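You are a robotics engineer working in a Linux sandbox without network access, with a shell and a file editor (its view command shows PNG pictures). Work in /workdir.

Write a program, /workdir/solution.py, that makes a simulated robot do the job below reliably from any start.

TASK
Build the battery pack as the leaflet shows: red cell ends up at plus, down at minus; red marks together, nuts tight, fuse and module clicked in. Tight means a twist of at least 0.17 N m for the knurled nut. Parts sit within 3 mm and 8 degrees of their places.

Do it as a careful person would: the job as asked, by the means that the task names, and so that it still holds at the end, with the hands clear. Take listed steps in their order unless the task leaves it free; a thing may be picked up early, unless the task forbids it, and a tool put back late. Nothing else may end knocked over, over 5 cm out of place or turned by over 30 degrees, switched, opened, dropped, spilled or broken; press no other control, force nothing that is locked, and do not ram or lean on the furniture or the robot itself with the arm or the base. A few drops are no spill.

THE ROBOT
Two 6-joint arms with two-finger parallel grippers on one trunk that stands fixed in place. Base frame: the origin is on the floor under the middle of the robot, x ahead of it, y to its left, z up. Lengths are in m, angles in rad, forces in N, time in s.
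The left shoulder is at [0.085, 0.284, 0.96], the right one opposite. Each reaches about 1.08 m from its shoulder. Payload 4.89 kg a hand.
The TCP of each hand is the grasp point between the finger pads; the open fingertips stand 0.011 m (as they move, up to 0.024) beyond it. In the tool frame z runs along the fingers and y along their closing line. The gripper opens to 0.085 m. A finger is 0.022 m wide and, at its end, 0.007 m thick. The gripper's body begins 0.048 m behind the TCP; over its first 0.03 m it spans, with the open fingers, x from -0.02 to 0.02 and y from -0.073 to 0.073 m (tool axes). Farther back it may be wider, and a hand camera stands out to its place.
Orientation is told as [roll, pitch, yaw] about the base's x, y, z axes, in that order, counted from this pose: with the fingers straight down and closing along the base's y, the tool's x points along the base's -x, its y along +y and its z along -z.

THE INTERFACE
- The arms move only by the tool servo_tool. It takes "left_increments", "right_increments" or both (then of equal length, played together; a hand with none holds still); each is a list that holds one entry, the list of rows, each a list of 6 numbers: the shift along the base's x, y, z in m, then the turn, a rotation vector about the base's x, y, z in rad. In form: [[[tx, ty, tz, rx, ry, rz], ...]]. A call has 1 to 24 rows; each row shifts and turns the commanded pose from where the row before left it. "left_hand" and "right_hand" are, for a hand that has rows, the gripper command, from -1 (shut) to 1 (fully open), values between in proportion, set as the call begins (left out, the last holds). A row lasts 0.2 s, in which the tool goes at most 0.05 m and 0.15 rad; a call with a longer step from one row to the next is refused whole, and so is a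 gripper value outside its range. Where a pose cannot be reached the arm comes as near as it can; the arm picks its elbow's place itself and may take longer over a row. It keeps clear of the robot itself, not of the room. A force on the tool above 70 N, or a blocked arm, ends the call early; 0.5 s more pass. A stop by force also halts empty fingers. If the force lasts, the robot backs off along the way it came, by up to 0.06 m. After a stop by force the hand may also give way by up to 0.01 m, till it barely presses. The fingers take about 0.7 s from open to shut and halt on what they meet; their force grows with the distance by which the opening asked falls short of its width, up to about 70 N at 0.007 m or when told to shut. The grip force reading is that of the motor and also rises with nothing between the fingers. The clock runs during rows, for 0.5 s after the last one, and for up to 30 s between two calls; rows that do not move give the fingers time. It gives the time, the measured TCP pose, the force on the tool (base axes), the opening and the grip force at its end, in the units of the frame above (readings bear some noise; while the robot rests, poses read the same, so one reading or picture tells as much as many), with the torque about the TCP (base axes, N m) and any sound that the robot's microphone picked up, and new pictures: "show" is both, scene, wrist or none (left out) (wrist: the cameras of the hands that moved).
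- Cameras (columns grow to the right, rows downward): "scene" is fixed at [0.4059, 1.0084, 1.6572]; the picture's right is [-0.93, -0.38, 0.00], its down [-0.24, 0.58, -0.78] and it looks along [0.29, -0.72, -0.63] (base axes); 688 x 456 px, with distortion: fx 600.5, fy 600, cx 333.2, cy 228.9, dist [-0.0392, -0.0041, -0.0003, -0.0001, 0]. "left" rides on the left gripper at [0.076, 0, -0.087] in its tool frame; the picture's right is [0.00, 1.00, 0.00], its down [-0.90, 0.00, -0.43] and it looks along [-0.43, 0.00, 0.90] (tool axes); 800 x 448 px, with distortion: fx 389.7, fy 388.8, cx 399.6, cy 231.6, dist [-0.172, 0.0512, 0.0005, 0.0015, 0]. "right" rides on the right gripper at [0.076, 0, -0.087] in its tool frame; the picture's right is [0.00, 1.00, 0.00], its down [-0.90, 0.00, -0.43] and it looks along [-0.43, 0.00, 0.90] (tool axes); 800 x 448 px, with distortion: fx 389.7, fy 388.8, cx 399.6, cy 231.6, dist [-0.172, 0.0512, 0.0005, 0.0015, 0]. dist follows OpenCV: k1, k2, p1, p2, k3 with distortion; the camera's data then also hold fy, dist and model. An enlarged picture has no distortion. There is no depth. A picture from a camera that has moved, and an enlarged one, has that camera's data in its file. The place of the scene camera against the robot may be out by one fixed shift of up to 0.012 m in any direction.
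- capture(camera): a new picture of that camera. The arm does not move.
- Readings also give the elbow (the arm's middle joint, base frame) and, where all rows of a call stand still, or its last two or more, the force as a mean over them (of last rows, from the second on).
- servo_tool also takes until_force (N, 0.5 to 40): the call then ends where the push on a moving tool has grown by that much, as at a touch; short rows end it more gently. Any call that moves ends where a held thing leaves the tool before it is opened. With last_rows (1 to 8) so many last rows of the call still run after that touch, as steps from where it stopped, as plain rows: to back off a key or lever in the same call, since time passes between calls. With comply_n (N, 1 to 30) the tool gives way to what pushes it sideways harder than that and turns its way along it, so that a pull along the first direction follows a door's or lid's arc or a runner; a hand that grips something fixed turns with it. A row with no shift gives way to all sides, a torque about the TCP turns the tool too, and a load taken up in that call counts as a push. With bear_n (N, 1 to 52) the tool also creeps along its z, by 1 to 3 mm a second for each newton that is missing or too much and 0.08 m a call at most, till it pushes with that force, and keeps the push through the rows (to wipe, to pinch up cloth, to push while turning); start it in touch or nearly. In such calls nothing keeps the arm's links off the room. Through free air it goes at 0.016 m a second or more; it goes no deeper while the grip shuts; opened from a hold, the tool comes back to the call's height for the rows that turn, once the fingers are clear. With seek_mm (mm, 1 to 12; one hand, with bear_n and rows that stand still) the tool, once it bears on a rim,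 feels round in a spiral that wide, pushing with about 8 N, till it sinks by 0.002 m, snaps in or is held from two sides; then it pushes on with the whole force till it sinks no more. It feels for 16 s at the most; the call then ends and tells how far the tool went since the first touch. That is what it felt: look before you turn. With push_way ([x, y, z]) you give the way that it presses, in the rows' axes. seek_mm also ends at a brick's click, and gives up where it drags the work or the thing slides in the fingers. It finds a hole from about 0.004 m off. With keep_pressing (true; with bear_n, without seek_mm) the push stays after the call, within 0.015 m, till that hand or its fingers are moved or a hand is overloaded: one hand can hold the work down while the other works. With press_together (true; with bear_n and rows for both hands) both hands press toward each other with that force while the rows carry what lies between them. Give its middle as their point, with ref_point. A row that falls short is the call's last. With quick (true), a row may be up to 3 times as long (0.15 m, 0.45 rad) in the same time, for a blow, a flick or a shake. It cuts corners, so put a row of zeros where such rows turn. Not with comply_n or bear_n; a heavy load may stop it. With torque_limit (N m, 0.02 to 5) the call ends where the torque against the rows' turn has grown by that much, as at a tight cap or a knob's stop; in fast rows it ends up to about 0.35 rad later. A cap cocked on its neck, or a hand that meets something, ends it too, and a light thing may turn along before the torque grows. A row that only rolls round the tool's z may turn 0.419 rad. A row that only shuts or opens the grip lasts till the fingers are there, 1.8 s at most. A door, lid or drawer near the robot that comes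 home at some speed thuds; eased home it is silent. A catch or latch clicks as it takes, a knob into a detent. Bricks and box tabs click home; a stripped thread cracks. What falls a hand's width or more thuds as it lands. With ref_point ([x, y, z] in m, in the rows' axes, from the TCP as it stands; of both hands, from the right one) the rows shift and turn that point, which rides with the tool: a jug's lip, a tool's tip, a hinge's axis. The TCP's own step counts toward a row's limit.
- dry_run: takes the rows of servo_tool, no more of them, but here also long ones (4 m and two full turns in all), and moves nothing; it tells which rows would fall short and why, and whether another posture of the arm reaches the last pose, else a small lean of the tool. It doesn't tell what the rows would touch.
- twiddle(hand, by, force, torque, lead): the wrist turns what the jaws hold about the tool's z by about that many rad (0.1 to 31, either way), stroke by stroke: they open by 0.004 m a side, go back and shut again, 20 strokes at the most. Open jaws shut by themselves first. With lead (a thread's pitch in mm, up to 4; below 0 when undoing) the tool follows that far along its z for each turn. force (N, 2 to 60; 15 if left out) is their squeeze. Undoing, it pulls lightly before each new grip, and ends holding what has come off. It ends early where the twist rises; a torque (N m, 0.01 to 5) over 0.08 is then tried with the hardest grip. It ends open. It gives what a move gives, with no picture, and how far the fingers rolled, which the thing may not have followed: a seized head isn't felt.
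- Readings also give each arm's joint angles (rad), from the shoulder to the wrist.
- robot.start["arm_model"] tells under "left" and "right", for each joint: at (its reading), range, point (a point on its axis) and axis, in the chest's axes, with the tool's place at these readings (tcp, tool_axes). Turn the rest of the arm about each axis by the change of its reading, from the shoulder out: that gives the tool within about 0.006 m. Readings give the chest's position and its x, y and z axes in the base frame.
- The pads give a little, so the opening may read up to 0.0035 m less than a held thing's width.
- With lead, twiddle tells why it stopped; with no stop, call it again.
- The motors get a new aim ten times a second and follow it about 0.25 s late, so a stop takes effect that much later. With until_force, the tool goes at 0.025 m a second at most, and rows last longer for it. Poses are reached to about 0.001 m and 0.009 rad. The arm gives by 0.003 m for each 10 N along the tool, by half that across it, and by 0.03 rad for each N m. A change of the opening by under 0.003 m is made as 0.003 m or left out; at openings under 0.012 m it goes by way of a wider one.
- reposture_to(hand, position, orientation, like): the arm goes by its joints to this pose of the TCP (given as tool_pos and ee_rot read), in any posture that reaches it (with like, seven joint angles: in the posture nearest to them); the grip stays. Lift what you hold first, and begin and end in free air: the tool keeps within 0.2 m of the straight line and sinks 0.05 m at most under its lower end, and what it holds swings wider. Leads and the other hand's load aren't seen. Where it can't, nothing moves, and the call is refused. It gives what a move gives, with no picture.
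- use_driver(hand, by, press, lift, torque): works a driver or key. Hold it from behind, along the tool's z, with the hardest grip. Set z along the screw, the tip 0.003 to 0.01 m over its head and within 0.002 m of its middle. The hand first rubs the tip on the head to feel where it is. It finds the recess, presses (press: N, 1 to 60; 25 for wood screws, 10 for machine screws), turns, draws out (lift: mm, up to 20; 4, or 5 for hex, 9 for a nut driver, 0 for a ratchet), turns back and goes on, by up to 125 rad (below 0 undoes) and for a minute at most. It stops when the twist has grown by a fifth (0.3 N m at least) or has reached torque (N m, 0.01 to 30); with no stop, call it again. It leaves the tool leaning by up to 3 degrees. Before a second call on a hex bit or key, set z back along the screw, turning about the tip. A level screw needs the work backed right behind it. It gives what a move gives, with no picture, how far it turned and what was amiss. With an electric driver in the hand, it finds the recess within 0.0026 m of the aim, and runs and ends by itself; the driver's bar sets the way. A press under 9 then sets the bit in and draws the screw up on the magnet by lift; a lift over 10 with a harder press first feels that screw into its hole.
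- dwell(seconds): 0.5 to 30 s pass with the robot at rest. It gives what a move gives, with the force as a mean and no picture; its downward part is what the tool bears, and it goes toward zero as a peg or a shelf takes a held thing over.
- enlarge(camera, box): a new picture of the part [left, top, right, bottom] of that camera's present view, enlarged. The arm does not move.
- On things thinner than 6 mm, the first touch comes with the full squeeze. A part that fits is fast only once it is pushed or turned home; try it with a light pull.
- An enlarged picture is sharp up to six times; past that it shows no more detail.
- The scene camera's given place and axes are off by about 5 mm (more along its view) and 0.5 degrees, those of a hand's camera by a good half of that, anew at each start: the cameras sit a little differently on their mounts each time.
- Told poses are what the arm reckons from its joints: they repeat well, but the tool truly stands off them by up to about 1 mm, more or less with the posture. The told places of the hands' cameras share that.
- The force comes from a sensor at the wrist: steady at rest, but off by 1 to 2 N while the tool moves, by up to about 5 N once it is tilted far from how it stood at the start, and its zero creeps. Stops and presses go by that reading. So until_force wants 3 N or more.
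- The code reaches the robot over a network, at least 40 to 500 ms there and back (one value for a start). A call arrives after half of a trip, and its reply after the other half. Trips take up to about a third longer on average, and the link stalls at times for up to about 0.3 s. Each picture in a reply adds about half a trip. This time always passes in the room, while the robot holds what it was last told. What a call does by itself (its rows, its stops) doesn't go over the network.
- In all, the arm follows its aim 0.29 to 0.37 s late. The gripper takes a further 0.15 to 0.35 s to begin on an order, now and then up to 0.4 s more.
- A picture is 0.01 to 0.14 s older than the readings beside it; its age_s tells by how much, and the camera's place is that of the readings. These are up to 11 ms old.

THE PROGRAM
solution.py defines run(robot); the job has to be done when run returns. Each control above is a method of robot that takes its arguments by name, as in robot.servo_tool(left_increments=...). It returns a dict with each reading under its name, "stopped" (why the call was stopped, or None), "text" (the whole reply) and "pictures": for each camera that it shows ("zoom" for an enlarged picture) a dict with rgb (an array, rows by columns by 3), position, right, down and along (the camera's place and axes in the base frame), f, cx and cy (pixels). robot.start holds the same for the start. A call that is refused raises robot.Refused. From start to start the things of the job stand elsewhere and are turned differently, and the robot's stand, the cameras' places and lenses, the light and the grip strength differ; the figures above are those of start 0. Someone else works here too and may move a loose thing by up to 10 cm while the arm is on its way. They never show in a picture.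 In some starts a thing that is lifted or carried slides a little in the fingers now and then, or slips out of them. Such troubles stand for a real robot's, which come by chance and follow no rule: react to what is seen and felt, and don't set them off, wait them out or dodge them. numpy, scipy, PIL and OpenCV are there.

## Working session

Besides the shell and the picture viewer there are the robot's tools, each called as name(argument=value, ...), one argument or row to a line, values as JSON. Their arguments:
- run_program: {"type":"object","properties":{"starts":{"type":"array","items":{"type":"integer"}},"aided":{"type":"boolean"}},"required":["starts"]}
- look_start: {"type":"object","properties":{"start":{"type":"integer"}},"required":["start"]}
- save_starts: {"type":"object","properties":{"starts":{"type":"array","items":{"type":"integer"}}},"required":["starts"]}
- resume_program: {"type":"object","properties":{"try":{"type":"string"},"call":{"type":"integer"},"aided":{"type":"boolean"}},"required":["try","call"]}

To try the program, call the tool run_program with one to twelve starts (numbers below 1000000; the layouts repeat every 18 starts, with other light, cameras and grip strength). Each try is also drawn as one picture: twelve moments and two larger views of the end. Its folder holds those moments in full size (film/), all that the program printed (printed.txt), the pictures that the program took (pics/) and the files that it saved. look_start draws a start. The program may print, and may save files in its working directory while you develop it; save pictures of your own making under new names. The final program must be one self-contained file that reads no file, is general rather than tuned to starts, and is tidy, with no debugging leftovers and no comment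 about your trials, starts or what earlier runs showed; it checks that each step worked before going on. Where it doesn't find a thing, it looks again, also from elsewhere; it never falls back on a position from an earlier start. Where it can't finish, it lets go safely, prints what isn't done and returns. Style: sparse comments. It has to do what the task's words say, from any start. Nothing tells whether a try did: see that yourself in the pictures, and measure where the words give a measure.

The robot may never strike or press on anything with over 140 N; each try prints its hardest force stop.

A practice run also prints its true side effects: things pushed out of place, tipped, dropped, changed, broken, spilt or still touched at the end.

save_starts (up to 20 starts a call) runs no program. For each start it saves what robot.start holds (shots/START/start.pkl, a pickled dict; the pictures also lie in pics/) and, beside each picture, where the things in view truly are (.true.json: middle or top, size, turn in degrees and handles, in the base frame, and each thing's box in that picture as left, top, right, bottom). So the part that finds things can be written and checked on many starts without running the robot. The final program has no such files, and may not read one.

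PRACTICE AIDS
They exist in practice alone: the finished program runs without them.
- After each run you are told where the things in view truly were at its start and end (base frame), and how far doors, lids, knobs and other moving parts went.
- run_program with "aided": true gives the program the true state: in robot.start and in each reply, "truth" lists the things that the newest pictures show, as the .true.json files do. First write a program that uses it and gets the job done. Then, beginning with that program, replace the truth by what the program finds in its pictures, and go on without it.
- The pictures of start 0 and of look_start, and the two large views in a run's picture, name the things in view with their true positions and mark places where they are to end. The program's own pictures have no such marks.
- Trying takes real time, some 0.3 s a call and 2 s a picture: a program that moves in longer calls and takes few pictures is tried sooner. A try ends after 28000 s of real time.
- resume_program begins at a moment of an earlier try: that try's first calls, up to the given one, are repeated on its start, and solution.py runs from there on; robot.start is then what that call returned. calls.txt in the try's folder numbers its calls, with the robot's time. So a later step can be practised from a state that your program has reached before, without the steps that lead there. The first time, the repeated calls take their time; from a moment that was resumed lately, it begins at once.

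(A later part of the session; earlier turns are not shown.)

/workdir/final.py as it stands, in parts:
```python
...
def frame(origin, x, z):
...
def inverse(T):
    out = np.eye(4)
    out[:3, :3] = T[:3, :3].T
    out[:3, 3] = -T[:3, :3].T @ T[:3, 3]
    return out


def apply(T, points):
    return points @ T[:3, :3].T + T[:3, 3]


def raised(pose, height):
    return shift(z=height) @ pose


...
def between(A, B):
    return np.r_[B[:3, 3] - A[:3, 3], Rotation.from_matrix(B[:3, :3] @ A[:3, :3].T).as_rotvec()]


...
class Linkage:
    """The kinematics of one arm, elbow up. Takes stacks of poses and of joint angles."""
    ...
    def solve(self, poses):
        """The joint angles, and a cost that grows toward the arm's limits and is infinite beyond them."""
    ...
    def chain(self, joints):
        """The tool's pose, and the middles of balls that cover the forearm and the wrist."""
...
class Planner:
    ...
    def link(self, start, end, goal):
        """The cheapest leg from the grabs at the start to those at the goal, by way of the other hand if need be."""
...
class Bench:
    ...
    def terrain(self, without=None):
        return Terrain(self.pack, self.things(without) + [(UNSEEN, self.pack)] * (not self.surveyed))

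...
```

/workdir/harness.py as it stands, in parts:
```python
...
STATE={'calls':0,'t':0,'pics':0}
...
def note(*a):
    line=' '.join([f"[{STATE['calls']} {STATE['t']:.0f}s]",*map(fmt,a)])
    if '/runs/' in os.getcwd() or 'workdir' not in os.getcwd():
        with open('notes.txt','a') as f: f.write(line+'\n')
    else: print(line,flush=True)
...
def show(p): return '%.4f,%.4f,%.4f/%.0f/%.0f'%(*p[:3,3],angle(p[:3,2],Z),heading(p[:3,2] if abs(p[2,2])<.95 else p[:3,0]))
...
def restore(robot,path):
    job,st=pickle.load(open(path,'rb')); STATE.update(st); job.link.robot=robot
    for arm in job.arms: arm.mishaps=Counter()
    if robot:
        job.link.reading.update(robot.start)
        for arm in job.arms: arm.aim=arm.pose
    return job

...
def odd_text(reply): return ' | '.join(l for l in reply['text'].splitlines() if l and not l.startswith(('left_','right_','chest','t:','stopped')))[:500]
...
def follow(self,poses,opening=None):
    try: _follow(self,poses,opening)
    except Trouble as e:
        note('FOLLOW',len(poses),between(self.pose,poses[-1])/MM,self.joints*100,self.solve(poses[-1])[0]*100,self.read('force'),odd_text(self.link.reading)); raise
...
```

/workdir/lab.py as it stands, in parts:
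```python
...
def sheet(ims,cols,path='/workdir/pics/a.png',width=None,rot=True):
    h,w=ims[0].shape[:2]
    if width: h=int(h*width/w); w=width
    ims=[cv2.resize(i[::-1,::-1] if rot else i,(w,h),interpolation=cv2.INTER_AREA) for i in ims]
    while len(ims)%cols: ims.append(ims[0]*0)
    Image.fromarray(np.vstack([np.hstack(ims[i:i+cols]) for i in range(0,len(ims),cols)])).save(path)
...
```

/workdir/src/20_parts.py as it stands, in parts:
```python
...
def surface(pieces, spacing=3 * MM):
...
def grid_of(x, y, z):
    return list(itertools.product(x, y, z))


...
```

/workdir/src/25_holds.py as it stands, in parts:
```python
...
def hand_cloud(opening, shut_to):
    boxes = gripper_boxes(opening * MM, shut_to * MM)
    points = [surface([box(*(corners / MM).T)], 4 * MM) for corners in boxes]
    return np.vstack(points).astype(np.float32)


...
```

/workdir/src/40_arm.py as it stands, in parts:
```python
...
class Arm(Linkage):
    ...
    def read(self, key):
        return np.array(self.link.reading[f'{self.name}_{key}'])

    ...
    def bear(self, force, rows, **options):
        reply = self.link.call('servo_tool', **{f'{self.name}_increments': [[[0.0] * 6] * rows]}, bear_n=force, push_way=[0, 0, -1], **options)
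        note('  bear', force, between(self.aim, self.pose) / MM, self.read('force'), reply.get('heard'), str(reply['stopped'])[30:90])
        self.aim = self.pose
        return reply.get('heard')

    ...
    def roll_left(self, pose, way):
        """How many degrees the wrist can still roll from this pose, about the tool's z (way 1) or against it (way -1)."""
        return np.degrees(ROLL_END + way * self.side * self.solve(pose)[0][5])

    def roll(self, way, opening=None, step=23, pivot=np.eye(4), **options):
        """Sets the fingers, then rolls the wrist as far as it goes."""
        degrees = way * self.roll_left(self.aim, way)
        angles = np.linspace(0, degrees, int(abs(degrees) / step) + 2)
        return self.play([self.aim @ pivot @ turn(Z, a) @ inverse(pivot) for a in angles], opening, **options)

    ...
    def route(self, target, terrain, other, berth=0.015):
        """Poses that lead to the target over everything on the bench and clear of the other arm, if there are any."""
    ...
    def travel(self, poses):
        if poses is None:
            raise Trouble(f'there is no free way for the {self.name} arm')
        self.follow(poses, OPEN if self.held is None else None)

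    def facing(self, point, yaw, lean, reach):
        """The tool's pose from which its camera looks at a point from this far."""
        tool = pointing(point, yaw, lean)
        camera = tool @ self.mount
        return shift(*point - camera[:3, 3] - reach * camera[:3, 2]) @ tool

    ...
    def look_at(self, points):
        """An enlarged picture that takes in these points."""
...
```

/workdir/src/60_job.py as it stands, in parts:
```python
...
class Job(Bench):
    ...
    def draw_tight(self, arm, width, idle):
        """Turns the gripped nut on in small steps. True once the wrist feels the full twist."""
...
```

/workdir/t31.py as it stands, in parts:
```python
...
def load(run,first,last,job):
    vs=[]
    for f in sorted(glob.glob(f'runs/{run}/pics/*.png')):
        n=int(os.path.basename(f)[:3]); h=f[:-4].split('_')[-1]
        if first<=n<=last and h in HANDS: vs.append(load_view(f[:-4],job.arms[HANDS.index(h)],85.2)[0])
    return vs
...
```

```bash
cd /workdir; grep -h "short\|FOLLOW" runs/040_start99/notes.txt runs/040_start106/notes.txt | cut -c1-1100; echo; awk '/plan nut at y -68/{f=1} f' runs/040_start102/notes.txt | cut -c1-200 | head -70
```

```text
[547 1166s] short 0.7757,-0.0942,0.9424/180/-165 0.6649,-0.1402,0.8277/120/29 0.6716,-0.1409,0.8867/122/29 28 [ 0.8  1.   1.2  2.5  2.5 -1.9] ([ 0.8  1.1  1.2  2.6  2.6 -2. ] 0.24139173507947206) t: 1165.7
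left hand out of reach, approached as far as the arm can: row 2 (row 2: the arm would meet the robot's body; short by 0.007 m and 0.087 rad)
[547 1166s] FOLLOW 28 [ -6.7   0.7 -59.   70.1   5.9 -44.5] [  82.2   99.5  115.2  251.2  254.3 -193.2] [  83.2  108.4  116.9  263.5  257.  -201.9] [-0.6 -0.8 -1. ] left hand out of reach, approached as far as the arm can: row 2 (row 2: the arm would meet the robot's body; short by 0.007 m and 0.087 rad) | left joints allow a turn about the tool's z of: [1.047, -4.887]
[547 1166s] TROUBLE putting in the fuse the left arm fell short
[569 1204s] short 0.5014,0.4559,1.0291/177/173 0.6648,-0.1401,0.8276/120/29 0.6788,-0.1182,0.8380/122/31 23 [ 0.8  1.   1.2  2.6  2.5 -2. ] ([ 0.8  1.1  1.2  2.6  2.6 -2. ] 0.24200353373377909) t: 1203.8
left hand out of reach, approached as far as the arm can: row 23 (row 23: the arm would meet the robot's body; short by 0.028 m and 0.07 rad)
[569 1204s] FOLLOW 23 [-14.  -21.9 -10.4  39.6 -11.8 -50.6] [  79.6  104.7  119.4  261.1  254.5 -197.6] [  83.2  108.5  117.   264.2  257.2 -202.3] [-1.  -0.6 -0.6] left hand out of reach, approached as far as the arm can: row 23 (row 23: the arm would meet the robot's body; short by 0.028 m and 0.07 rad) | left joints allow a turn about the tool's z of: [1.047, -4.887]
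[569 1204s] TROUBLE putting in the fuse the left arm fell short
[552 1206s] short 0.5052,-0.4667,1.0283/176/-173 0.8629,-0.2443,0.8268/120/-68 0.8601,-0.2558,0.8354/121/-69 17 [ 0.3  1.1  1.1  2.3  2.6 -1.7] ([ 0.3  1.1  1.1  2.3  2.6 -1.7] 0.24318851126735164) t: 1205.6
[552 1206s] FOLLOW 17 [  2.7  11.4  -8.6 -29.9  14.   32.4] [  28.8  106.6  108.9  227.9  259.  -168.4] [  30.4  109.7  106.8  229.8  261.4 -172.3] [-0.6  0.7  0. ] right hand out of reach, approached as far as the arm can: row 17 (row 17: the arm would meet the robot's body; short by 0.015 m and 0.052 rad) | right joints allow a turn about the tool's z of: [2.094, 0.0]
[552 1206s] TROUBLE putting in the module the right arm fell short

[572 1217s] plan nut at y -68 0.6904,0.0690,0.7557/180/0 19.14 ((right 45 37 0.00) (right 45 37 0.00)) 0.6905,-0.3306,0.7609/90/90
[575 1229s] confirm nut 0.59 [ 0.7 -0.1  0.1 -1.7  2.2  0.3]
[578 1237s] closed 22.80 40.6 [-0.5 -0.4  3.7]
[582 1246s]   regard 0.93 [ -0.6  -1.3   7.6   0.2 209.4  -0.1]
[584 1251s] set down [-0.3 -0.6 -2.4  1.4  1.3  2.9]
[587 1253s] confirm nut 0.78 [ 3.1 -4.9 -0.  -0.4 -0.  -7.4]
[587 1253s] plan nut at y -68 0.6932,-0.3361,0.7609/90/90 9.84 ((right 45 37 0.00) (right 45 37 0.00)) 0.6905,-0.3406,0.7554/0/0
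[590 1264s] confirm nut 0.71 [  -5.2   -1.    -0.    -1.6    0.2 -119.6]
[593 1272s] closed 22.80 41.2 [-1.6 -0.3  2.6]
[596 1278s]   regard 0.50 [ -0.8   0.3   6.2 -26.1 -34.3  -0.5]
[598 1283s] set down [-0.3 -0.3 -0.7  2.5 -1.6  0.4]
[601 1286s] confirm nut 0.62 [-3.1  1.3 -0.  -2.4  1.3  0.2]
[601 1286s] plan nut at y -68 0.6871,-0.3396,0.7554/0/0 0.50 ((right 0 37 0.00) (right 0 29 5.60)) False
[603 1289s] confirm nut 0.68 [-2.9  1.   0.  -0.4 -1.5  0.1]
[606 1296s] closed 22.80 42.2 [-0.3  0.8  0.7]
[609 1302s]   regard 0.77 [ 1.4 -0.5  0.4 -0.3  0.1  0. ]
[609 1302s] pack 0.87 [ 0.2 -1.7  0.  -0.1  0.  -2.3]
[614 1310s]   regard 0.86 [ 0.  -0.1  0.   0.  -0.3  0. ]
[614 1310s] pack 0.90 [ 0.  -1.5  0.1 -0.1  0.  -5. ]
[614 1310s] aligned [-0.2  0.1  0.4 -2.5 -3.8 -3.2]
[615 1312s] sunk 5.30 [0.1 0.2 4.9 2.6 4.8 3.2] [-0.7  1.9  0.1] [-0.7  0.2  0.1]
[619 1324s] first stroke [ 1.8 -0.6 20.8] [-0.1  3.2  2.5] [-50.  20.  40.] 22.80
[620 1328s] back [-1.  -1.5  2.6] [-0.3  0.7 -0.2] [-90. -30.  10.] 27.60 -0.13 None
[621 1330s] again [ 0.3 -0.5 -0.5] [0.2 0.1 0. ] [ 0. 30. 20.]
[622 1334s] stroke [ 0.2  0.2 -1.2] [ 0.8  3.3 -0.2] [ 10. -70.  50.] 20.00 22.80 20.0 -0.38 None
[623 1338s] back [ 0.1 -0.3 -0.4] [-0.1  0.6 -0.2] [-60. -20.  10.] 28.50 -0.28 None
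[624 1340s] again [ 0.  -0.4 -0.3] [ 0.1  0.6 -0.3] [-60.   0.  20.]
[625 1345s] stroke [ 0.4  0.7 -1.3] [1.3 2.7 0. ] [-30. -40.  40.] 20.00 22.80 20.5 -0.05 None
[626 1349s] back [ 0.3  0.2 -0.9] [ 0.1  0.6 -0.1] [-70.  10.  20.] 27.60 -0.19 None
[627 1350s] again [-0.1 -0.8  1.1] [ 0.2  0.3 -0.1] [-20.  20.  20.]
[628 1354s] stroke [-0.3 -0.1  0.4] [-3.2  1.4 -0.1] [-50. -10.  40.] 20.00 22.50 18.5 -0.09 None
[629 1358s] back [ 0.1 -0.2  0.9] [-0.2  0.4  0.2] [-30. -40.  20.] 27.60 -0.14 None
[630 1360s] again [-0.1 -0.4  1.1] [-0.2  0.6  0. ] [-70. -30.  20.]
[631 1364s] stroke [ 0.   0.  -0.2] [0.3 3.  0. ] [-40. -40.  50.] 20.00 22.80 20.4 -0.48 None
[632 1368s] back [-0.3 -0.6  0.2] [-0.3  0.1 -0.1] [  0. -40.   0.] 27.90 -0.06 None
[633 1369s] again [-0.3 -0.6  0.2] [ 0.   0.4 -0.3] [-30. -10.  10.]
[634 1375s] stroke [-0.2 -0.1 -0.5] [-0.6  0.7 -2.2] [ -60. -100.    0.] 10.00 22.80 19.7 0.06 None
[635 1380s] back [ 0.1 -0.3  0.2] [-0.2  0.5 -0.5] [-50. -10.  20.] 27.60 0.05 None
[636 1381s] again [ 0.1 -0.3  0.1] [ 0.   0.4 -0.2] [-50.  10.  10.]
[637 1386s] stroke [-0.3 -0.4  0.1] [0.  0.6 0.2] [-80.  20. -30.] 10.00 22.50 18.7 237.32 stopped in row 13 (right hand): the torque grew by the amount asked; the commanded pose is now the measured o
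[637 1386s]   twist -40.00 237.32 22.50 18.7 [0.  0.6 0.2]
[638 1388s]   twist 110.00 231.69 22.50 40.5 [0.1 0.3 0.1]
[639 1389s]   twist 120.00 225.62 22.50 40.0 [-0.5  0.3  0.2]
[640 1390s]   twist 130.00 219.83 22.50 40.4 [-0.5  0.5  0. ]
[641 1391s]   twist 130.00 216.62 22.50 40.3 [0.3 0.4 0. ]
[642 1392s]   twist 130.00 213.70 22.50 39.7 [0.1 0.2 0.1]
[643 1393s]   twist 140.00 210.72 22.50 40.6 [-0.3  0.6 -0.3]
[644 1394s]   twist 140.00 207.79 22.50 40.0 [-0.1  0.5 -0.1]
[645 1396s]   twist 180.00 204.81 22.50 40.0 [-0.2  0.2  0.2]
[646 1397s]   twist 170.00 201.89 22.50 40.1 [0.  0.  0.1]
[647 1398s]   twist 200.00 199.02 22.50 40.3 [-0.1  0.3  0.1]
[648 1399s]   twist 200.00 195.75 22.50 40.5 [-0.1  0.1  0.2]
[649 1400s]   twist 190.00 193.05 22.50 40.3 [-0.1  0.2 -0.3]
[650 1401s]   twist 220.00 190.07 22.50 40.6 [ 0.2  0.5 -0.3]
[651 1402s]   twist 240.00 186.97 22.50 40.1 [-0.5  0.3  0.1]
[652 1403s]   twist 240.00 184.10 22.50 40.0 [-0.2  0.6  0. ]
[653 1404s]   twist 290.00 181.06 22.50 40.3 [ 0.2  0.2 -0.3]
[654 1406s] released 20.00
[656 1407s] pack 0.93 [ 0.1 -1.7 -0.   0.1  0.1 -2.1]
[656 1407s] seated 0.57 [-0.   0.1  1.  -0.5 -0.5 -0. ]
[656 1407s] CHECKPOINT nut at y -68
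[656 1407s] plan fuse 0.7369,0.2640,0.7549/90/125 3.56 ((left 45 36 0.00) (left 45 35 3.20)) False
[658 1410s] confirm fuse 0.79 [-0.   0.8 -0.2 -0.8 -1.6  0.6]
[661 1418s] closed 28.80 40.6 [ 0.9 -0.1 -0.1]
[665 1428s]   regard 0.95 [  0.9   0.9   1.3 -22.8  36.8   0.9]
[665 1428s] pack 0.91 [ 0.7 -1.7 -0.   0.   0.  -1.7]
[670 1435s]   regard 0.36 [-1.1  0.9  0.4 -0.1 -0.9  0.3]
[670 1435s] pack 0.90 [ 0.7 -1.7 -0.1  0.  -0.  -3.4]
[673 1440s] aligned [-0.5 -0.2 -0.1 -4.6  0.8  5.7]
[674 1441s] sunk 7.50 [ 0.6  0.2  8.7  4.6 -4.8 -5.7] [2.4 0.5 2.9] [-1.2  1.6 -0.5]
```

```bash
cd /workdir && ls runs/040_start102/ck*.pkl | tr '\n' ' '; cat > solution.py <<'E'
import sys; sys.path.insert(0,'/workdir')
from harness import *
def run(robot):
    job=restore(robot,'/workdir/runs/040_start102/ck656.pkl'); STATE['calls']=583
    arm=job.arms[1]; grip=arm.pose; hold=HOLDS[NUT][0]
    note('start',show(grip),arm.read('force'),arm.read('torque')*1000,arm.opening,arm.roll_left(arm.pose,-1),odd_text(robot.start))
    def peek():
        arm.look_at(apply(arm.pose,np.array(grid_of((-.04,.04),(-.04,.04),(0,.04)))))
    peek()
    width=23
    for k in range(4):
        idle=arm.read('torque')[2]
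        met=arm.roll(1,width-3,23,torque_limit=.1)
        note('stroke',between(grip,arm.pose)[:3]/MM,arm.read('force'),arm.read('torque')*1000,arm.opening,arm.read('grasp_force'),arm.roll_left(arm.pose,1),met,odd_text(arm.link.reading)); peek()
        if met:
            note('tight',job.draw_tight(arm,width,idle)); peek(); break
        arm.roll(-1,width+5); note('back',between(grip,arm.pose)[:3]/MM,arm.read('force'),arm.read('torque')*1000,arm.opening,arm.link.reading['stopped']); peek()
        arm.follow([raised(grip,1.5*MM),grip]); note('again',between(grip,arm.pose)[:3]/MM,arm.read('force'))
E
```

```text
runs/040_start102/ck125.pkl runs/040_start102/ck146.pkl runs/040_start102/ck197.pkl runs/040_start102/ck233.pkl runs/040_start102/ck268.pkl runs/040_start102/ck282.pkl runs/040_start102/ck30.pkl runs/040_start102/ck301.pkl runs/040_start102/ck316.pkl runs/040_start102/ck336.pkl runs/040_start102/ck357.pkl runs/040_start102/ck385.pkl runs/040_start102/ck415.pkl runs/040_start102/ck433.pkl runs/040_start102/ck572.pkl runs/040_start102/ck656.pkl runs/040_start102/ck685.pkl runs/040_start102/ck713.pkl runs/040_start102/ck89.pkl 
```

resume_program(
  try="039_start102",
  call=583,
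)

```text
start 102: the program ran to its end; ended at 1303 s after 15 calls; force stops 0; side effects: pack nut1 is still touched; pack lid is still touched; picture: runs/041_start102/film.png
truly, at the start (base frame, m): battery cell middle [0.609, 0.301, 0.785], turned 136.0 degrees; battery cell middle [0.65, 0.235, 0.785], turned -90.0 degrees; battery cell middle [0.608, 0.215, 0.785], turned 135.0 degrees; battery cell middle [0.612, 0.095, 0.785], turned -133.0 degrees; battery cell middle [0.675, 0.3, 0.785], turned -68.0 degrees; battery cell middle [0.71, 0.235, 0.785], turned -65.0 degrees; battery cell middle [0.748, 0.18, 0.785], turned 103.0 degrees; battery cell middle [0.749, 0.131, 0.785], turned 71.0 degrees; nylon sleeve middle [0.627, 0.003, 0.763], turned 155.0 degrees; side guard middle [0.861, -0.195, 0.788], turned -90.0 degrees; nylon sleeve middle [0.835, 0.261, 0.763], turned 30.0 degrees; side guard middle [0.861, -0.325, 0.788], turned -90.0 degrees; cell spacer middle [0.785, -0.26, 0.768], turned -90.0 degrees; contact plate middle [0.668, -0.26, 0.768], turned -90.0 degrees; knurled nut middle [0.834, 0.3, 0.756], turned 118.0 degrees; knurled nut middle [0.733, 0.378, 0.746], turned -106.0 degrees
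truly, at the end (base frame, m): battery cell middle [0.747, -0.047, 0.789], turned 11.0 degrees; battery cell middle [0.747, -0.021, 0.789], turned -166.0 degrees; battery cell middle [0.791, -0.021, 0.789], turned 165.0 degrees; battery cell middle [0.791, -0.048, 0.789], turned 6.0 degrees; battery cell middle [0.791, 0.005, 0.789], turned 157.0 degrees; battery cell middle [0.748, 0.005, 0.789], turned 169.0 degrees; battery cell middle [0.791, 0.03, 0.789], turned 42.0 degrees; battery cell middle [0.747, 0.031, 0.789], turned 11.0 degrees; nylon sleeve middle [0.769, 0.059, 0.791], turned 155.0 degrees; side guard middle [0.729, -0.008, 0.789], turned -90.0 degrees; nylon sleeve middle [0.77, -0.076, 0.791], turned 23.0 degrees; side guard middle [0.809, -0.008, 0.789], turned 90.0 degrees; cell spacer middle [0.769, -0.008, 0.814], turned -90.0 degrees; contact plate middle [0.77, -0.009, 0.834], turned -90.0 degrees; knurled nut middle [0.769, 0.06, 0.835], turned 26.0 degrees; knurled nut middle [0.769, -0.076, 0.839], turned 19.0 degrees
```

```bash
cd /workdir; cut -c1-330 runs/041_start102/notes.txt; ls runs/041_start102/pics | grep png | tail; python3 - <<'E'
from lab import *
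fs=sorted(glob.glob('runs/041_start102/pics/*zoom.png'),key=lambda f:int(os.path.basename(f).split('_')[0]))[-4:]
sheet([np.array(Image.open(f).convert('RGB')) for f in fs],2,width=700); print(fs)
E
```

```text
[583 1407s] start 0.7805,-0.1004,0.8542/180/-6 [-0.1 -0.1  0.5] [ 30. -20.  30.] 27.90 0.19 right joints allow a turn about the tool's z of: [5.76, -0.175]
[585 1288s] stroke [-0.2  0.7 -0.2] [0.4 3.  0. ] [ 60. -10.  40.] 22.80 19.7 -0.20 None right joints allow a turn about the tool's z of: [0.175, -5.76]
[587 1292s] back [ 2.  -1.8  1.3] [ 7.1 -3.   0.5] [-50.  20. -80.] 28.80 None
[589 1294s] again [ 1.2 -0.3  1.4] [ 8.1 -5.8  3. ]
[590 1296s] stroke [-2.2 -1.3  0.5] [-0.9 -0.1  0.8] [  30. -160.   60.] 19.50 0.0 233.25 stopped in row 7 (right hand): the torque grew by the amount asked; the commanded pose is now the measured one right joints allow a turn about the tool's z of: [4.363, -1.745]
[591 1296s]   twist 150.00 233.25 19.50 0.0 [-0.9 -0.1  0.8]
[592 1298s]   twist 130.00 231.75 14.70 0.3 [-0.5 -0.4 -0.3]
[593 1299s]   twist 140.00 229.17 14.70 0.6 [-1.6 -1.4 -0.1]
[594 1300s]   twist 180.00 226.03 14.70 0.9 [-2.1 -4.1  0.3]
[595 1301s]   twist 210.00 223.03 14.70 1.5 [-3.4 -4.4  0.6]
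[596 1302s]   twist 230.00 220.10 14.70 0.4 [-3.3 -6.1  0.7]
[597 1303s]   twist 260.00 217.08 14.70 1.1 [-4.9 -6.1  0.6]
[597 1303s] tight True
638_zoom.png
641_zoom.png
643_zoom.png
646_zoom.png
653_zoom.png
['runs/041_start102/pics/641_zoom.png', 'runs/041_start102/pics/643_zoom.png', 'runs/041_start102/pics/646_zoom.png', 'runs/041_start102/pics/653_zoom.png']
```

View /workdir/pics/a.png

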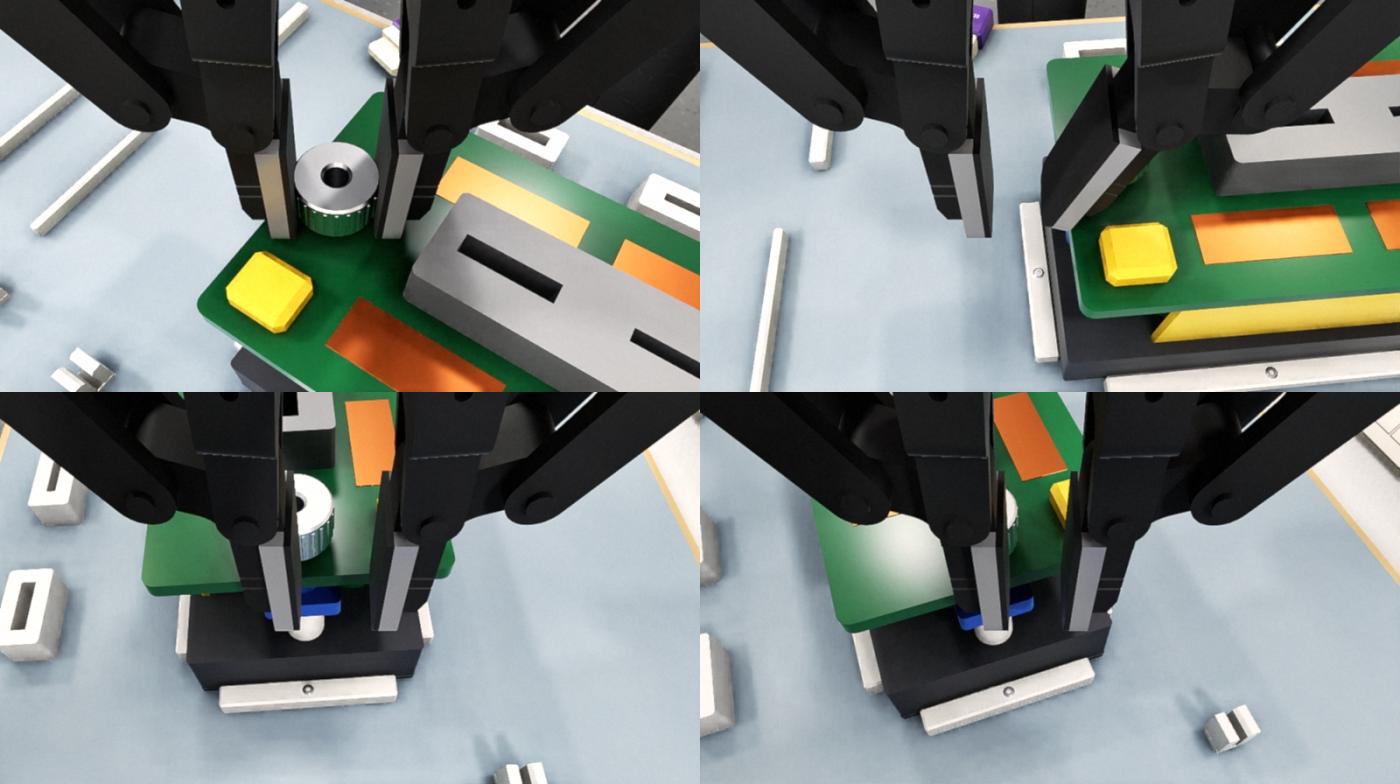

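```bash
cd /workdir; cat > t54.py <<'E'
from lab import *
import json
def seg(p,a,b):
    t=np.clip(((p-a)@(b-a))/((b-a)@(b-a)),0,1); return np.linalg.norm(p-a-t[:,None]*(b-a),axis=1)
cam=surface([box((65,100),(-15,15),(-115,-83))],4*MM)
def gaps(L,q):
    pose,balls=L.chain(np.array(q)); end=balls[0]; start=end+(balls[2]-end)*2; corner=balls[4]; hub=balls[5]
    p=apply(pose,cam); body=apply(pose,hand_cloud(85,85)); 
    return np.array([seg(p,start,end).min(),seg(p,end,corner).min(),seg(p,corner,hub).min(),seg(body,start,end).min(),seg(body,end,corner).min()])/MM
Ls={n:Linkage(n) for n in HANDS}
for n,q in (('left',[.822,.995,1.152,2.512,2.543,-1.932]),('left',[.832,1.084,1.169,2.635,2.57,-2.019]),('left',[.796,1.047,1.194,2.611,2.545,-1.976]),('right',[.288,1.066,1.089,2.279,2.59,-1.684]),('right',[.304,1.097,1.068,2.298,2.614,-1.723])):
    print(n,gaps(Ls[n],q))
job=restore(None,'runs/040_start102/ck656.pkl'); rows=[]
for f in glob.glob('runs/0[23]*/pics/*_left.json')+glob.glob('runs/0[23]*/pics/*_right.json'):
    j=json.load(open(f)); n=f.split('_')[-1][:-5]
    if 'position' not in j: continue
    tool=frame(j['position'],np.array(j['right']),np.array(j['along']))@inverse(job.arms[n=='right'].mount)
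    q=Ls[n].solve(tool)[0]
    if abs(q[4]-np.pi/2)>.6: rows.append((*gaps(Ls[n],q),*q[3:],f))
print(len(rows))
for k in (0,1):
    for r in sorted(rows,key=lambda r:r[k])[:8]: print(np.round(r[:5]),'%.2f %.2f %.2f'%r[5:8],r[8])
    print()
E
python3 t54.py
```

```text
left [110.5518 110.5518 142.6674  57.3885  57.3885]
left [115.775  115.775  142.6674  55.3459  55.3459]
left [113.4079 113.4079 142.6674  57.1871  57.1871]
right [ 93.4139  93.4139 142.6674  57.6585  57.6585]
right [ 95.6933  95.6933 142.6674  53.5516  53.5516]
337
[ 36.  36. 135.  33.  33.] 1.70 2.54 -0.98 runs/023_start18/pics/632_right.json
[ 37.  37. 132.  32.  31.] 1.53 2.47 -0.82 runs/022_start5/pics/596_right.json
[ 53.  53. 129.  46.  46.] 1.21 2.32 -0.56 runs/023_start35/pics/985_right.json
[ 59.  60. 128.  53.  52.] 1.08 2.28 -0.51 runs/024_start29/pics/636_right.json
[ 60.  60. 135.  53.  53.] 1.69 2.26 -0.97 runs/028_start45/pics/332_left.json
[ 60.  60. 138.  55.  55.] 1.91 2.32 -1.18 runs/039_start102/pics/606_right.json
[ 61.  61. 128.  54.  53.] 1.14 2.27 -0.50 runs/028_start44/pics/607_right.json
[ 64.  64. 139.  59.  59.] 1.98 2.34 -1.25 runs/026_start30/pics/679_right.json

[ 36.  36. 135.  33.  33.] 1.70 2.54 -0.98 runs/023_start18/pics/632_right.json
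[ 37.  37. 132.  32.  31.] 1.53 2.47 -0.82 runs/022_start5/pics/596_right.json
[ 53.  53. 129.  46.  46.] 1.21 2.32 -0.56 runs/023_start35/pics/985_right.json
[ 59.  60. 128.  53.  52.] 1.08 2.28 -0.51 runs/024_start29/pics/636_right.json
[ 60.  60. 135.  53.  53.] 1.69 2.26 -0.97 runs/028_start45/pics/332_left.json
[ 60.  60. 138.  55.  55.] 1.91 2.32 -1.18 runs/039_start102/pics/606_right.json
[ 61.  61. 128.  54.  53.] 1.14 2.27 -0.50 runs/028_start44/pics/607_right.json
[ 64.  64. 139.  59.  59.] 1.98 2.34 -1.25 runs/026_start30/pics/679_right.json
```

```bash
cd /workdir && cat > t55.py <<'E'
from lab import *
import json
def seg(p,a,b):
    t=np.clip(((p-a)@(b-a))/((b-a)@(b-a)),0,1); return np.linalg.norm(p-a-t[:,None]*(b-a),axis=1)
Ls={n:Linkage(n) for n in HANDS}
H=hand_cloud(85,85)
for n,q in (('left',[.822,.995,1.152,2.512,2.543,-1.932]),('left',[.832,1.084,1.169,2.635,2.57,-2.019]),('left',[.796,1.047,1.194,2.611,2.545,-1.976]),('right',[.288,1.066,1.089,2.279,2.59,-1.684]),('right',[.304,1.097,1.068,2.298,2.614,-1.723])):
    pose,balls=Ls[n].chain(np.array(q)); end=balls[0]; start=end+(balls[2]-end)*2
    d=seg(apply(pose,H),start,end); print(n,H[d.argmin()]/MM,d.min()/MM,'end in tool',apply(inverse(pose),end)/MM)
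job=restore(None,'runs/040_start102/ck656.pkl'); rows=[]
for f in glob.glob('runs/0[234]*/pics/*_left.json')+glob.glob('runs/0[234]*/pics/*_right.json'):
    j=json.load(open(f)); n=f.split('_')[-1][:-5]
    if 'position' not in j: continue
    tool=frame(j['position'],np.array(j['right']),np.array(j['along']))@inverse(job.arms[n=='right'].mount)
    q=Ls[n].solve(tool)[0]; pose,balls=Ls[n].chain(q)
    if q[4]>2.25: rows.append((q[4],q[5],q[3],apply(inverse(pose),balls[0])/MM,f))
for r in sorted(rows,key=lambda r:-r[0])[:25]: print('%.2f %.2f %.2f'%r[:3],*r[3:])
E
python3 t55.py
```

```text
left [  20.     -74.625 -100.   ] 57.38849511916183 end in tool [  35.2941 -120.2312 -131.2987]
left [  20.     -74.625 -100.   ] 55.34585147704793 end in tool [  21.9955 -121.5362 -129.3006]
left [  20.     -74.625 -100.   ] 57.18710970134345 end in tool [  29.7678 -121.5799 -131.1479]
right [  20.      74.625 -100.   ] 57.65852438206624 end in tool [  58.4763  107.2923 -127.8734]
right [  20.      74.625 -100.   ] 53.55155589399833 end in tool [  51.5214  109.0724 -126.2211]
2.60 -1.68 2.27 [  58.7405  106.7285 -127.4811] runs/039_start106/pics/644_right.json
2.59 -1.68 2.29 [  58.1962  107.3184 -127.7548] runs/040_start106/pics/630_right.json
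2.59 -1.68 2.27 [  59.0593  106.8558 -127.7641] runs/024_start34/pics/700_right.json
2.56 -2.04 2.94 [  19.9161  122.5286 -129.9907] runs/028_start46/pics/665_right.json
2.54 -0.98 1.70 [ 118.792    41.134  -131.7619] runs/023_start18/pics/632_right.json
2.49 -2.29 3.09 [  -4.6604  128.9575 -135.6785] runs/024_start32/pics/645_right.json
2.47 -0.82 1.53 [ 129.5203   16.2431 -137.5173] runs/022_start5/pics/596_right.json
2.38 -1.58 2.23 [  90.9376 -101.2654 -144.8832] runs/023_start35/pics/824_left.json
2.38 -2.48 3.60 [ -21.9645  134.3389 -144.9092] runs/023_start35/pics/951_right.json
2.38 -2.48 3.44 [ -22.4911 -134.2531 -144.9111] runs/020_start4/pics/574_left.json
2.36 -1.71 1.92 [  79.6695 -112.1491 -146.9666] runs/028_start44/pics/347_left.json
2.36 -1.59 2.37 [  92.5872  101.8082 -147.0332] runs/026_start30/pics/645_right.json
2.36 -1.55 2.31 [  96.9398  -97.8457 -147.2113] runs/024_start31/pics/322_left.json
2.36 -1.62 2.07 [  89.7288 -104.527  -147.2432] runs/027_start57/pics/485_left.json
2.36 1.51 2.10 [ -88.9568  105.284  -147.3535] runs/039_start111/pics/572_left.json
2.35 -1.70 1.88 [  81.5898 -111.4626 -147.7917] runs/028_start44/pics/336_left.json
2.35 -1.71 1.93 [  80.3209 -112.481  -147.9119] runs/028_start44/pics/340_left.json
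2.34 -2.56 3.68 [ -30.4792  135.1669 -148.4215] runs/027_start48/pics/697_right.json
2.34 -2.55 3.68 [ -29.1647  135.6764 -148.7405] runs/040_start102/pics/745_right.json
2.34 -1.34 1.72 [ 116.7684  -75.3766 -149.051 ] runs/027_start57/pics/501_left.json
2.34 -1.25 1.98 [ 123.3031   64.4111 -149.2446] runs/026_start30/pics/679_right.json
2.33 -1.27 2.06 [ 122.6537   66.4232 -149.8044] runs/040_start102/pics/643_right.json
2.32 -1.18 1.91 [ 128.5433   54.9513 -150.2777] runs/039_start102/pics/606_right.json
2.32 -0.56 1.21 [ 136.7261  -29.394  -150.3596] runs/023_start35/pics/985_right.json
2.32 1.20 2.51 [ -54.7593  128.7436 -150.4439] runs/028_start46/pics/607_left.json
```

```bash
cd /workdir && grep -B9 -A8 "missed the nut" runs/040_start99/notes.txt | cut -c1-260; echo; tail -48 runs/039_start99/calls.txt | awk '{printf "%s:%s:%s ", $1,$2,substr($4,1,5)}'; ls runs/039_start99/pics | grep png | tail -12 | tr '\n' ' '; tail -22 runs/040_start99/notes.txt | cut -c1-200
```

```text
[455 979s]   twist 240.00 199.99 22.40 42.4 [0.3 0.1 0.1]
[456 981s]   twist 260.00 196.79 22.40 42.3 [ 0.4 -0.3 -0.1]
[457 982s] released 0.00
[459 984s] pack 0.98 [-0.2 -0.8  0.  -0.  -0.1 -1.3]
[459 984s] seated 0.59 [ 0.   0.  -0.   0.4 -0.5 -0. ]
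[459 984s] CHECKPOINT nut at y 68
[459 984s] plan nut at y -68 0.7778,0.3465,0.7565/0/0 0.92 ((left 0 37 0.00) (left 0 29 5.60)) False
[461 987s] confirm nut 0.82 [-0.1  0.   0.  -0.5 -2.3  0.4]
[464 994s] closed 14.70 0.1 [ 0.3 -0.1  0. ]
[464 994s] TROUBLE putting in the nut at y -68 the fingers missed the nut
[487 1022s] spot nut 0.77 0.8496,0.2771,0.7561/3/0
[487 1022s] survey ((fuse 0.6866,-0.1282,0.7553/90/-151) (module 0.8235,0.1663,0.7561/90/56) (nut 0.8496,0.2771,0.7561/3/0))
[487 1022s] plan nut at y -68 0.8496,0.2771,0.7566/0/0 0.96 ((left 0 37 0.00) (left 0 29 5.60)) False
[489 1030s] confirm nut 0.65 [-0.   0.  -0.  -0.7 -0.2 -0.6]
[492 1038s] closed 22.70 42.9 [ 0.2 -0.1 -0.4]
[496 1046s]   regard 0.83 [-1.1  0.9  0.1 -0.4  1.6  0.1]
[496 1046s] pack 0.98 [-0.6 -1.   0.1 -0.  -0.  -0.9]
[501 1054s]   regard 0.91 [ 0.   0.3  0.  -1.1 -0.8  0. ]

680:1482.7:servo 681:1482.9:captu 682:1485.0:servo 683:1485.2:captu 684:1486.9:servo 685:1487.2:captu 686:1492.4:servo 687:1492.5:enlar 688:1497.8:servo 689:1497.9:enlar 690:1503.7:servo 691:1506.1:servo 692:1506.2:enlar 693:1514.4:servo 694:1514.6:captu 695:1516.1:servo 696:1519.0:servo 697:1521.3:servo 698:1522.7:servo 699:1525.8:servo 700:1526.0:captu 701:1528.4:servo 702:1531.8:servo 703:1533.2:servo 704:1534.8:servo 705:1535.0:captu 706:1539.5:servo 707:1539.7:captu 708:1541.2:servo 709:1544.1:servo 710:1546.2:servo 711:1547.4:servo 712:1552.8:servo 713:1553.0:captu 714:1555.4:servo 715:1557.8:servo 716:1557.9:captu 717:1560.4:servo 718:1561.8:servo 719:1563.1:servo 720:1564.5:servo 721:1567.7:servo 722:1570.9:servo 723:1572.7:servo 724:1574.1:servo 725:1574.3:captu 726:1575.8:servo 727:1579.9:servo 739_right.png 741_right.png 743_zoom.png 745_zoom.png 748_zoom.png 750_right.png 756_right.png 761_right.png 763_right.png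 770_right.png 773_right.png 782_right.png [620 1305s] confirm module 0.97 [ -0.1   0.4   0.    0.6  -1.  -11.3]
[623 1313s] closed 33.90 43.7 [ 1.  -0.3  0.9]
[626 1316s]   regard 0.64 [-0.1  1.  -0.2  3.4  0.7 -2.3]
[628 1322s] set down [ 0.2  0.2  0.1 -0.5  0.8 -0.3]
[631 1325s] confirm module 0.85 [0.3 0.  0.  1.1 0.5 6.5]
[631 1325s] plan module 0.8496,0.1709,0.7564/90/90 1.41 ((left 30 48 0.00) (left 30 40 4.90)) False
[633 1327s] confirm module 0.87 [-0.3  0.1 -0.   3.1 -1.1 -1.9]
[636 1334s] closed 33.90 43.2 [ 0.1 -2.6 -0.1]
[639 1341s]   regard 0.80 [  1.4   0.    0.9   0.7 -36.9  -0.7]
[639 1341s] pack 0.85 [-1.  -0.5 -0.1  0.1  0.  -1.8]
[644 1349s]   regard 0.77 [-0.9  0.4  2.7  1.2 36.  -1.4]
[644 1349s] pack 0.91 [-0.6 -0.4 -0.   0.3  0.  -4.3]
[647 1354s] aligned [-0.2 -0.1  0.8  2.1 -3.3  1.5]
[648 1355s] sunk 7.50 [ 0.2 -0.2  8.7 -2.1 -0.7 -2.5] [ 0.6 -1.3  1.6] [ 1.7 -1.4  0. ]
[649 1358s] SOUND {'heard': 'snap'}
[649 1358s]   bear 50 [ -0.2  -0.7 -18.1  10.4 -85.2   8. ] [-0.7  0.9 49. ] snap 
[650 1362s]   bear 4 [ 1.3  0.   0.9 -1.6 44.   5.9] [ 1.5 -0.7  5.1] None 
[650 1362s] plugged [ -0.1  -0.8  -9.9   9.4 -84.8   6.9] snap
[653 1366s] pack 0.80 [-1.2 -0.3 -0.   0.1  0.  -1.8]
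[653 1366s] seated 0.49 [-0.  -0.1  0.3  2.6 -0.9  1.1]
[653 1366s] CHECKPOINT module
[656 1374s] REAL {'servo_tool': [517, 1766, 1374], 'capture': [137, 105, 0], 'enlarge': [2, 2, 0]} cpu 138
```

```bash
cd /workdir && sed -n 618,682p runs/039_start99/calls.txt | awk '{printf "%s:%s:%s ", $1,$2,substr($4,1,5)}'; echo; ls runs/039_start99/pics | grep png | tail -42 | tr '\n' ' '; grep -n "def pic_of" -A8 lab.py
```

```text
618:1367.2:servo 619:1367.4:captu 620:1369.1:servo 621:1372.5:servo 622:1373.9:servo 623:1375.5:servo 624:1375.7:captu 625:1378.0:servo 626:1378.1:captu 627:1379.6:servo 628:1382.8:servo 629:1385.0:servo 630:1386.5:servo 631:1392.3:servo 632:1392.4:captu 633:1394.5:servo 634:1395.9:servo 635:1397.3:servo 636:1399.7:servo 637:1399.8:captu 638:1401.9:servo 639:1403.3:servo 640:1404.7:servo 641:1405.8:servo 642:1409.0:servo 643:1412.2:servo 644:1414.4:servo 645:1415.9:servo 646:1416.1:captu 647:1419.1:servo 648:1419.2:enlar 649:1423.7:servo 650:1423.8:enlar 651:1429.8:servo 652:1432.2:servo 653:1432.3:enlar 654:1438.2:servo 655:1438.3:enlar 656:1440.5:servo 657:1440.6:enlar 658:1445.2:servo 659:1445.3:enlar 660:1451.2:servo 661:1453.5:servo 662:1453.7:enlar 663:1459.8:servo 664:1459.9:enlar 665:1463.6:servo 666:1463.8:captu 667:1465.5:servo 668:1465.7:captu 669:1467.6:servo 670:1467.8:captu 671:1469.5:servo 672:1469.6:captu 673:1471.8:servo 674:1471.9:captu 675:1473.7:servo 676:1473.8:captu 677:1477.6:servo 678:1480.9:servo 679:1481.0:captu 680:1482.7:servo 681:1482.9:captu 682:1485.0:servo 
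631_right.png 633_right.png 635_right.png 637_right.png 644_right.png 649_right.png 658_right.png 667_left.png 673_left.png 678_left.png 680_left.png 686_left.png 692_left.png 701_left.png 703_zoom.png 705_zoom.png 708_zoom.png 710_zoom.png 712_zoom.png 714_zoom.png 717_zoom.png 719_zoom.png 721_left.png 723_left.png 725_left.png 727_left.png 729_left.png 732_left.png 735_right.png 737_right.png 739_right.png 741_right.png 743_zoom.png 745_zoom.png 748_zoom.png 750_right.png 756_right.png 761_right.png 763_right.png 770_right.png 773_right.png 782_right.png 92:def pic_of(run,n):
93-    calls=[int(l.split()[0]) for l in open(f'runs/{run}/calls.txt') if 'capture' in l or 'enlarge' in l]
94-    fs=[f for f in sorted(glob.glob(f'runs/{run}/pics/*.png'),key=lambda f:int(os.path.basename(f).split('_')[0])) if not os.path.basename(f).startswith('000')]
95-    return fs[calls.index(n)-len(calls)]
```

```bash
cd /workdir && python3 - <<'E'
from lab import *
R='runs/039_start99/pics/'
names=['686_left','692_left','701_left','703_zoom','743_zoom','750_right']
sheet([np.array(Image.open(R+n+'.png').convert('RGB')) for n in names],2,width=760)
E
```

```text
(no output)
```

View /workdir/pics/a.png

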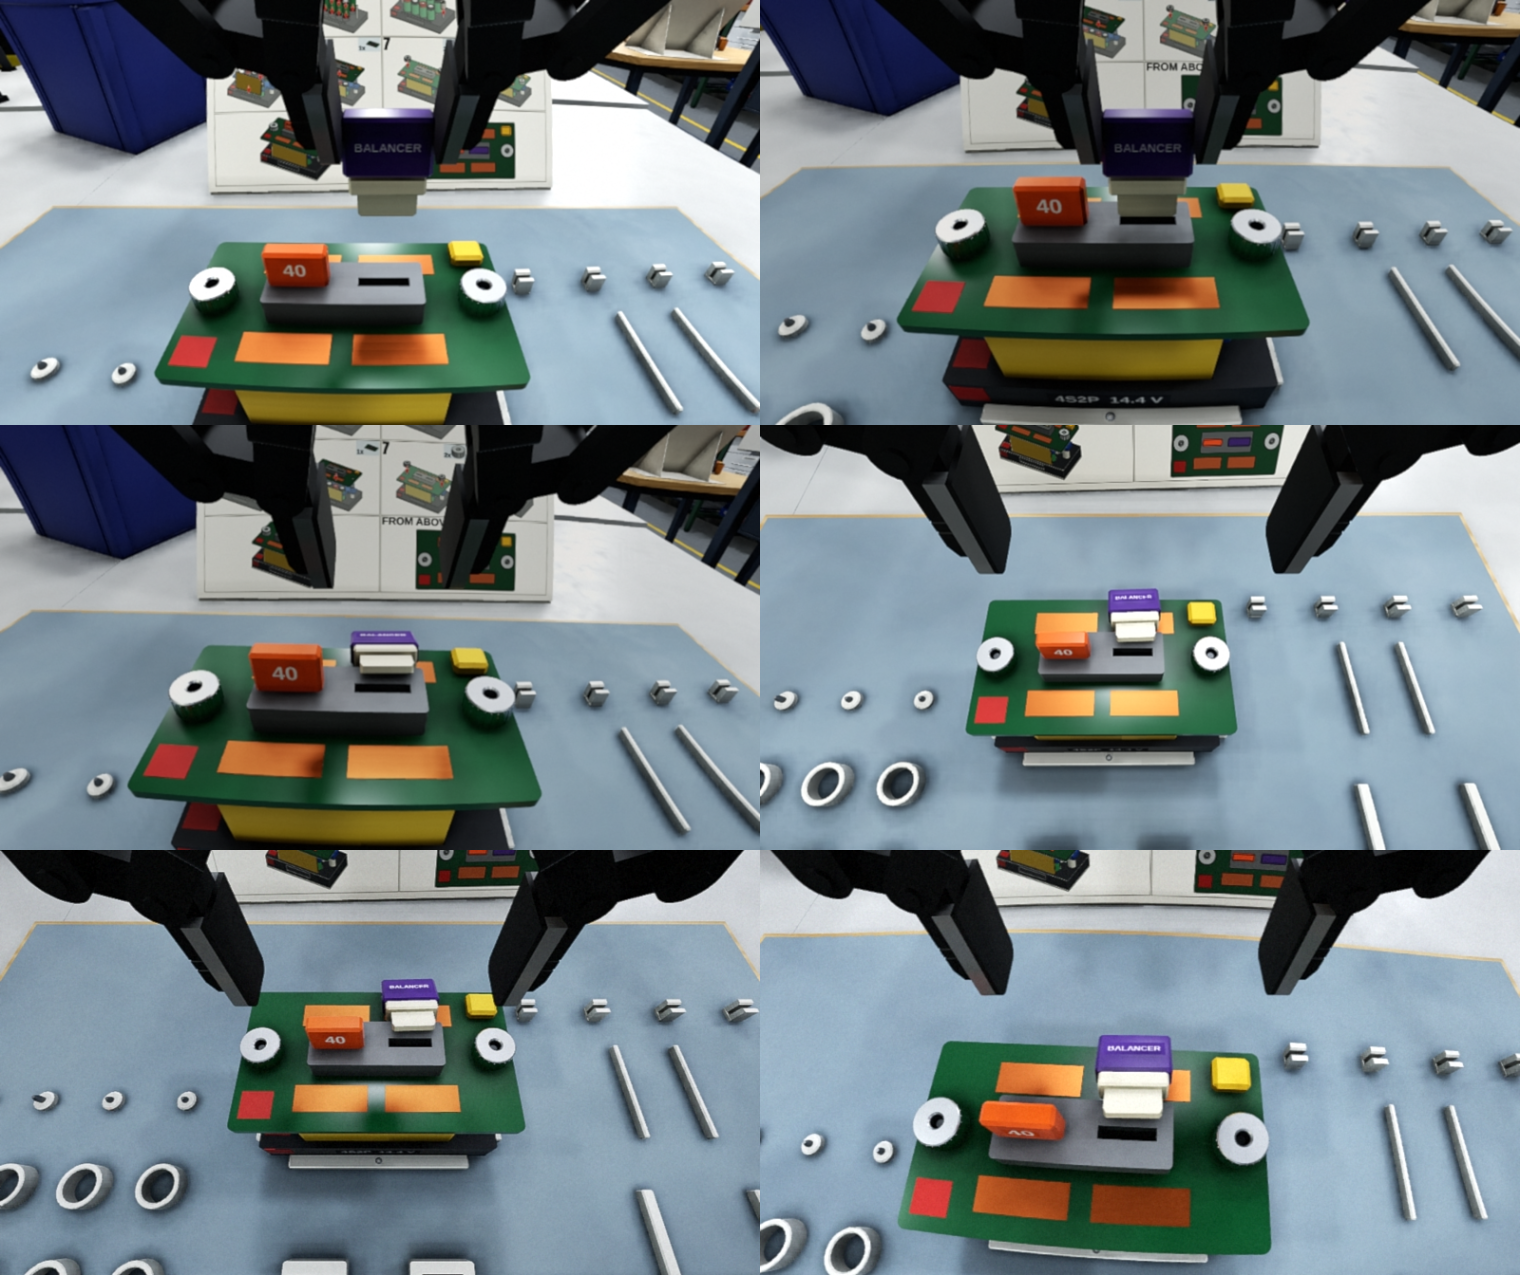

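```bash
cd /workdir && ls runs/040_start99/ck*.pkl | tr '\n' ' '; cat > solution.py <<'E'
import sys; sys.path.insert(0,'/workdir')
from harness import *
def run(robot):
    job=restore(robot,'/workdir/runs/040_start99/ck653.pkl'); STATE['calls']=641
    arm,other=job.arms; start=arm.pose
    note('start',show(start),arm.read('force'),arm.read('torque')*1000,arm.opening,robot.start.get('stopped'))
    spot=apply(job.pack,np.array([0,-.019,.08]))
    tool=other.facing(spot,90,35,.25); poses=other.route(tool,job.terrain(),arm,.02); note('route',poses is not None)
    if poses is not None: other.travel(poses)
    def peek():
        arm.look_at(spot+.035*BALL)
        if poses is not None: other.look_at(spot+.04*BALL)
    peek()
    for f in (15,30,50):
        h=arm.bear(f,4 if f<50 else 12,comply_n=3); note(f,between(start,arm.pose)/MM,h); peek()
E
```

```text
runs/040_start99/ck123.pkl runs/040_start99/ck143.pkl runs/040_start99/ck160.pkl runs/040_start99/ck196.pkl runs/040_start99/ck233.pkl runs/040_start99/ck251.pkl runs/040_start99/ck271.pkl runs/040_start99/ck291.pkl runs/040_start99/ck30.pkl runs/040_start99/ck311.pkl runs/040_start99/ck333.pkl runs/040_start99/ck360.pkl runs/040_start99/ck390.pkl runs/040_start99/ck409.pkl runs/040_start99/ck459.pkl runs/040_start99/ck545.pkl runs/040_start99/ck617.pkl runs/040_start99/ck653.pkl runs/040_start99/ck88.pkl 
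```

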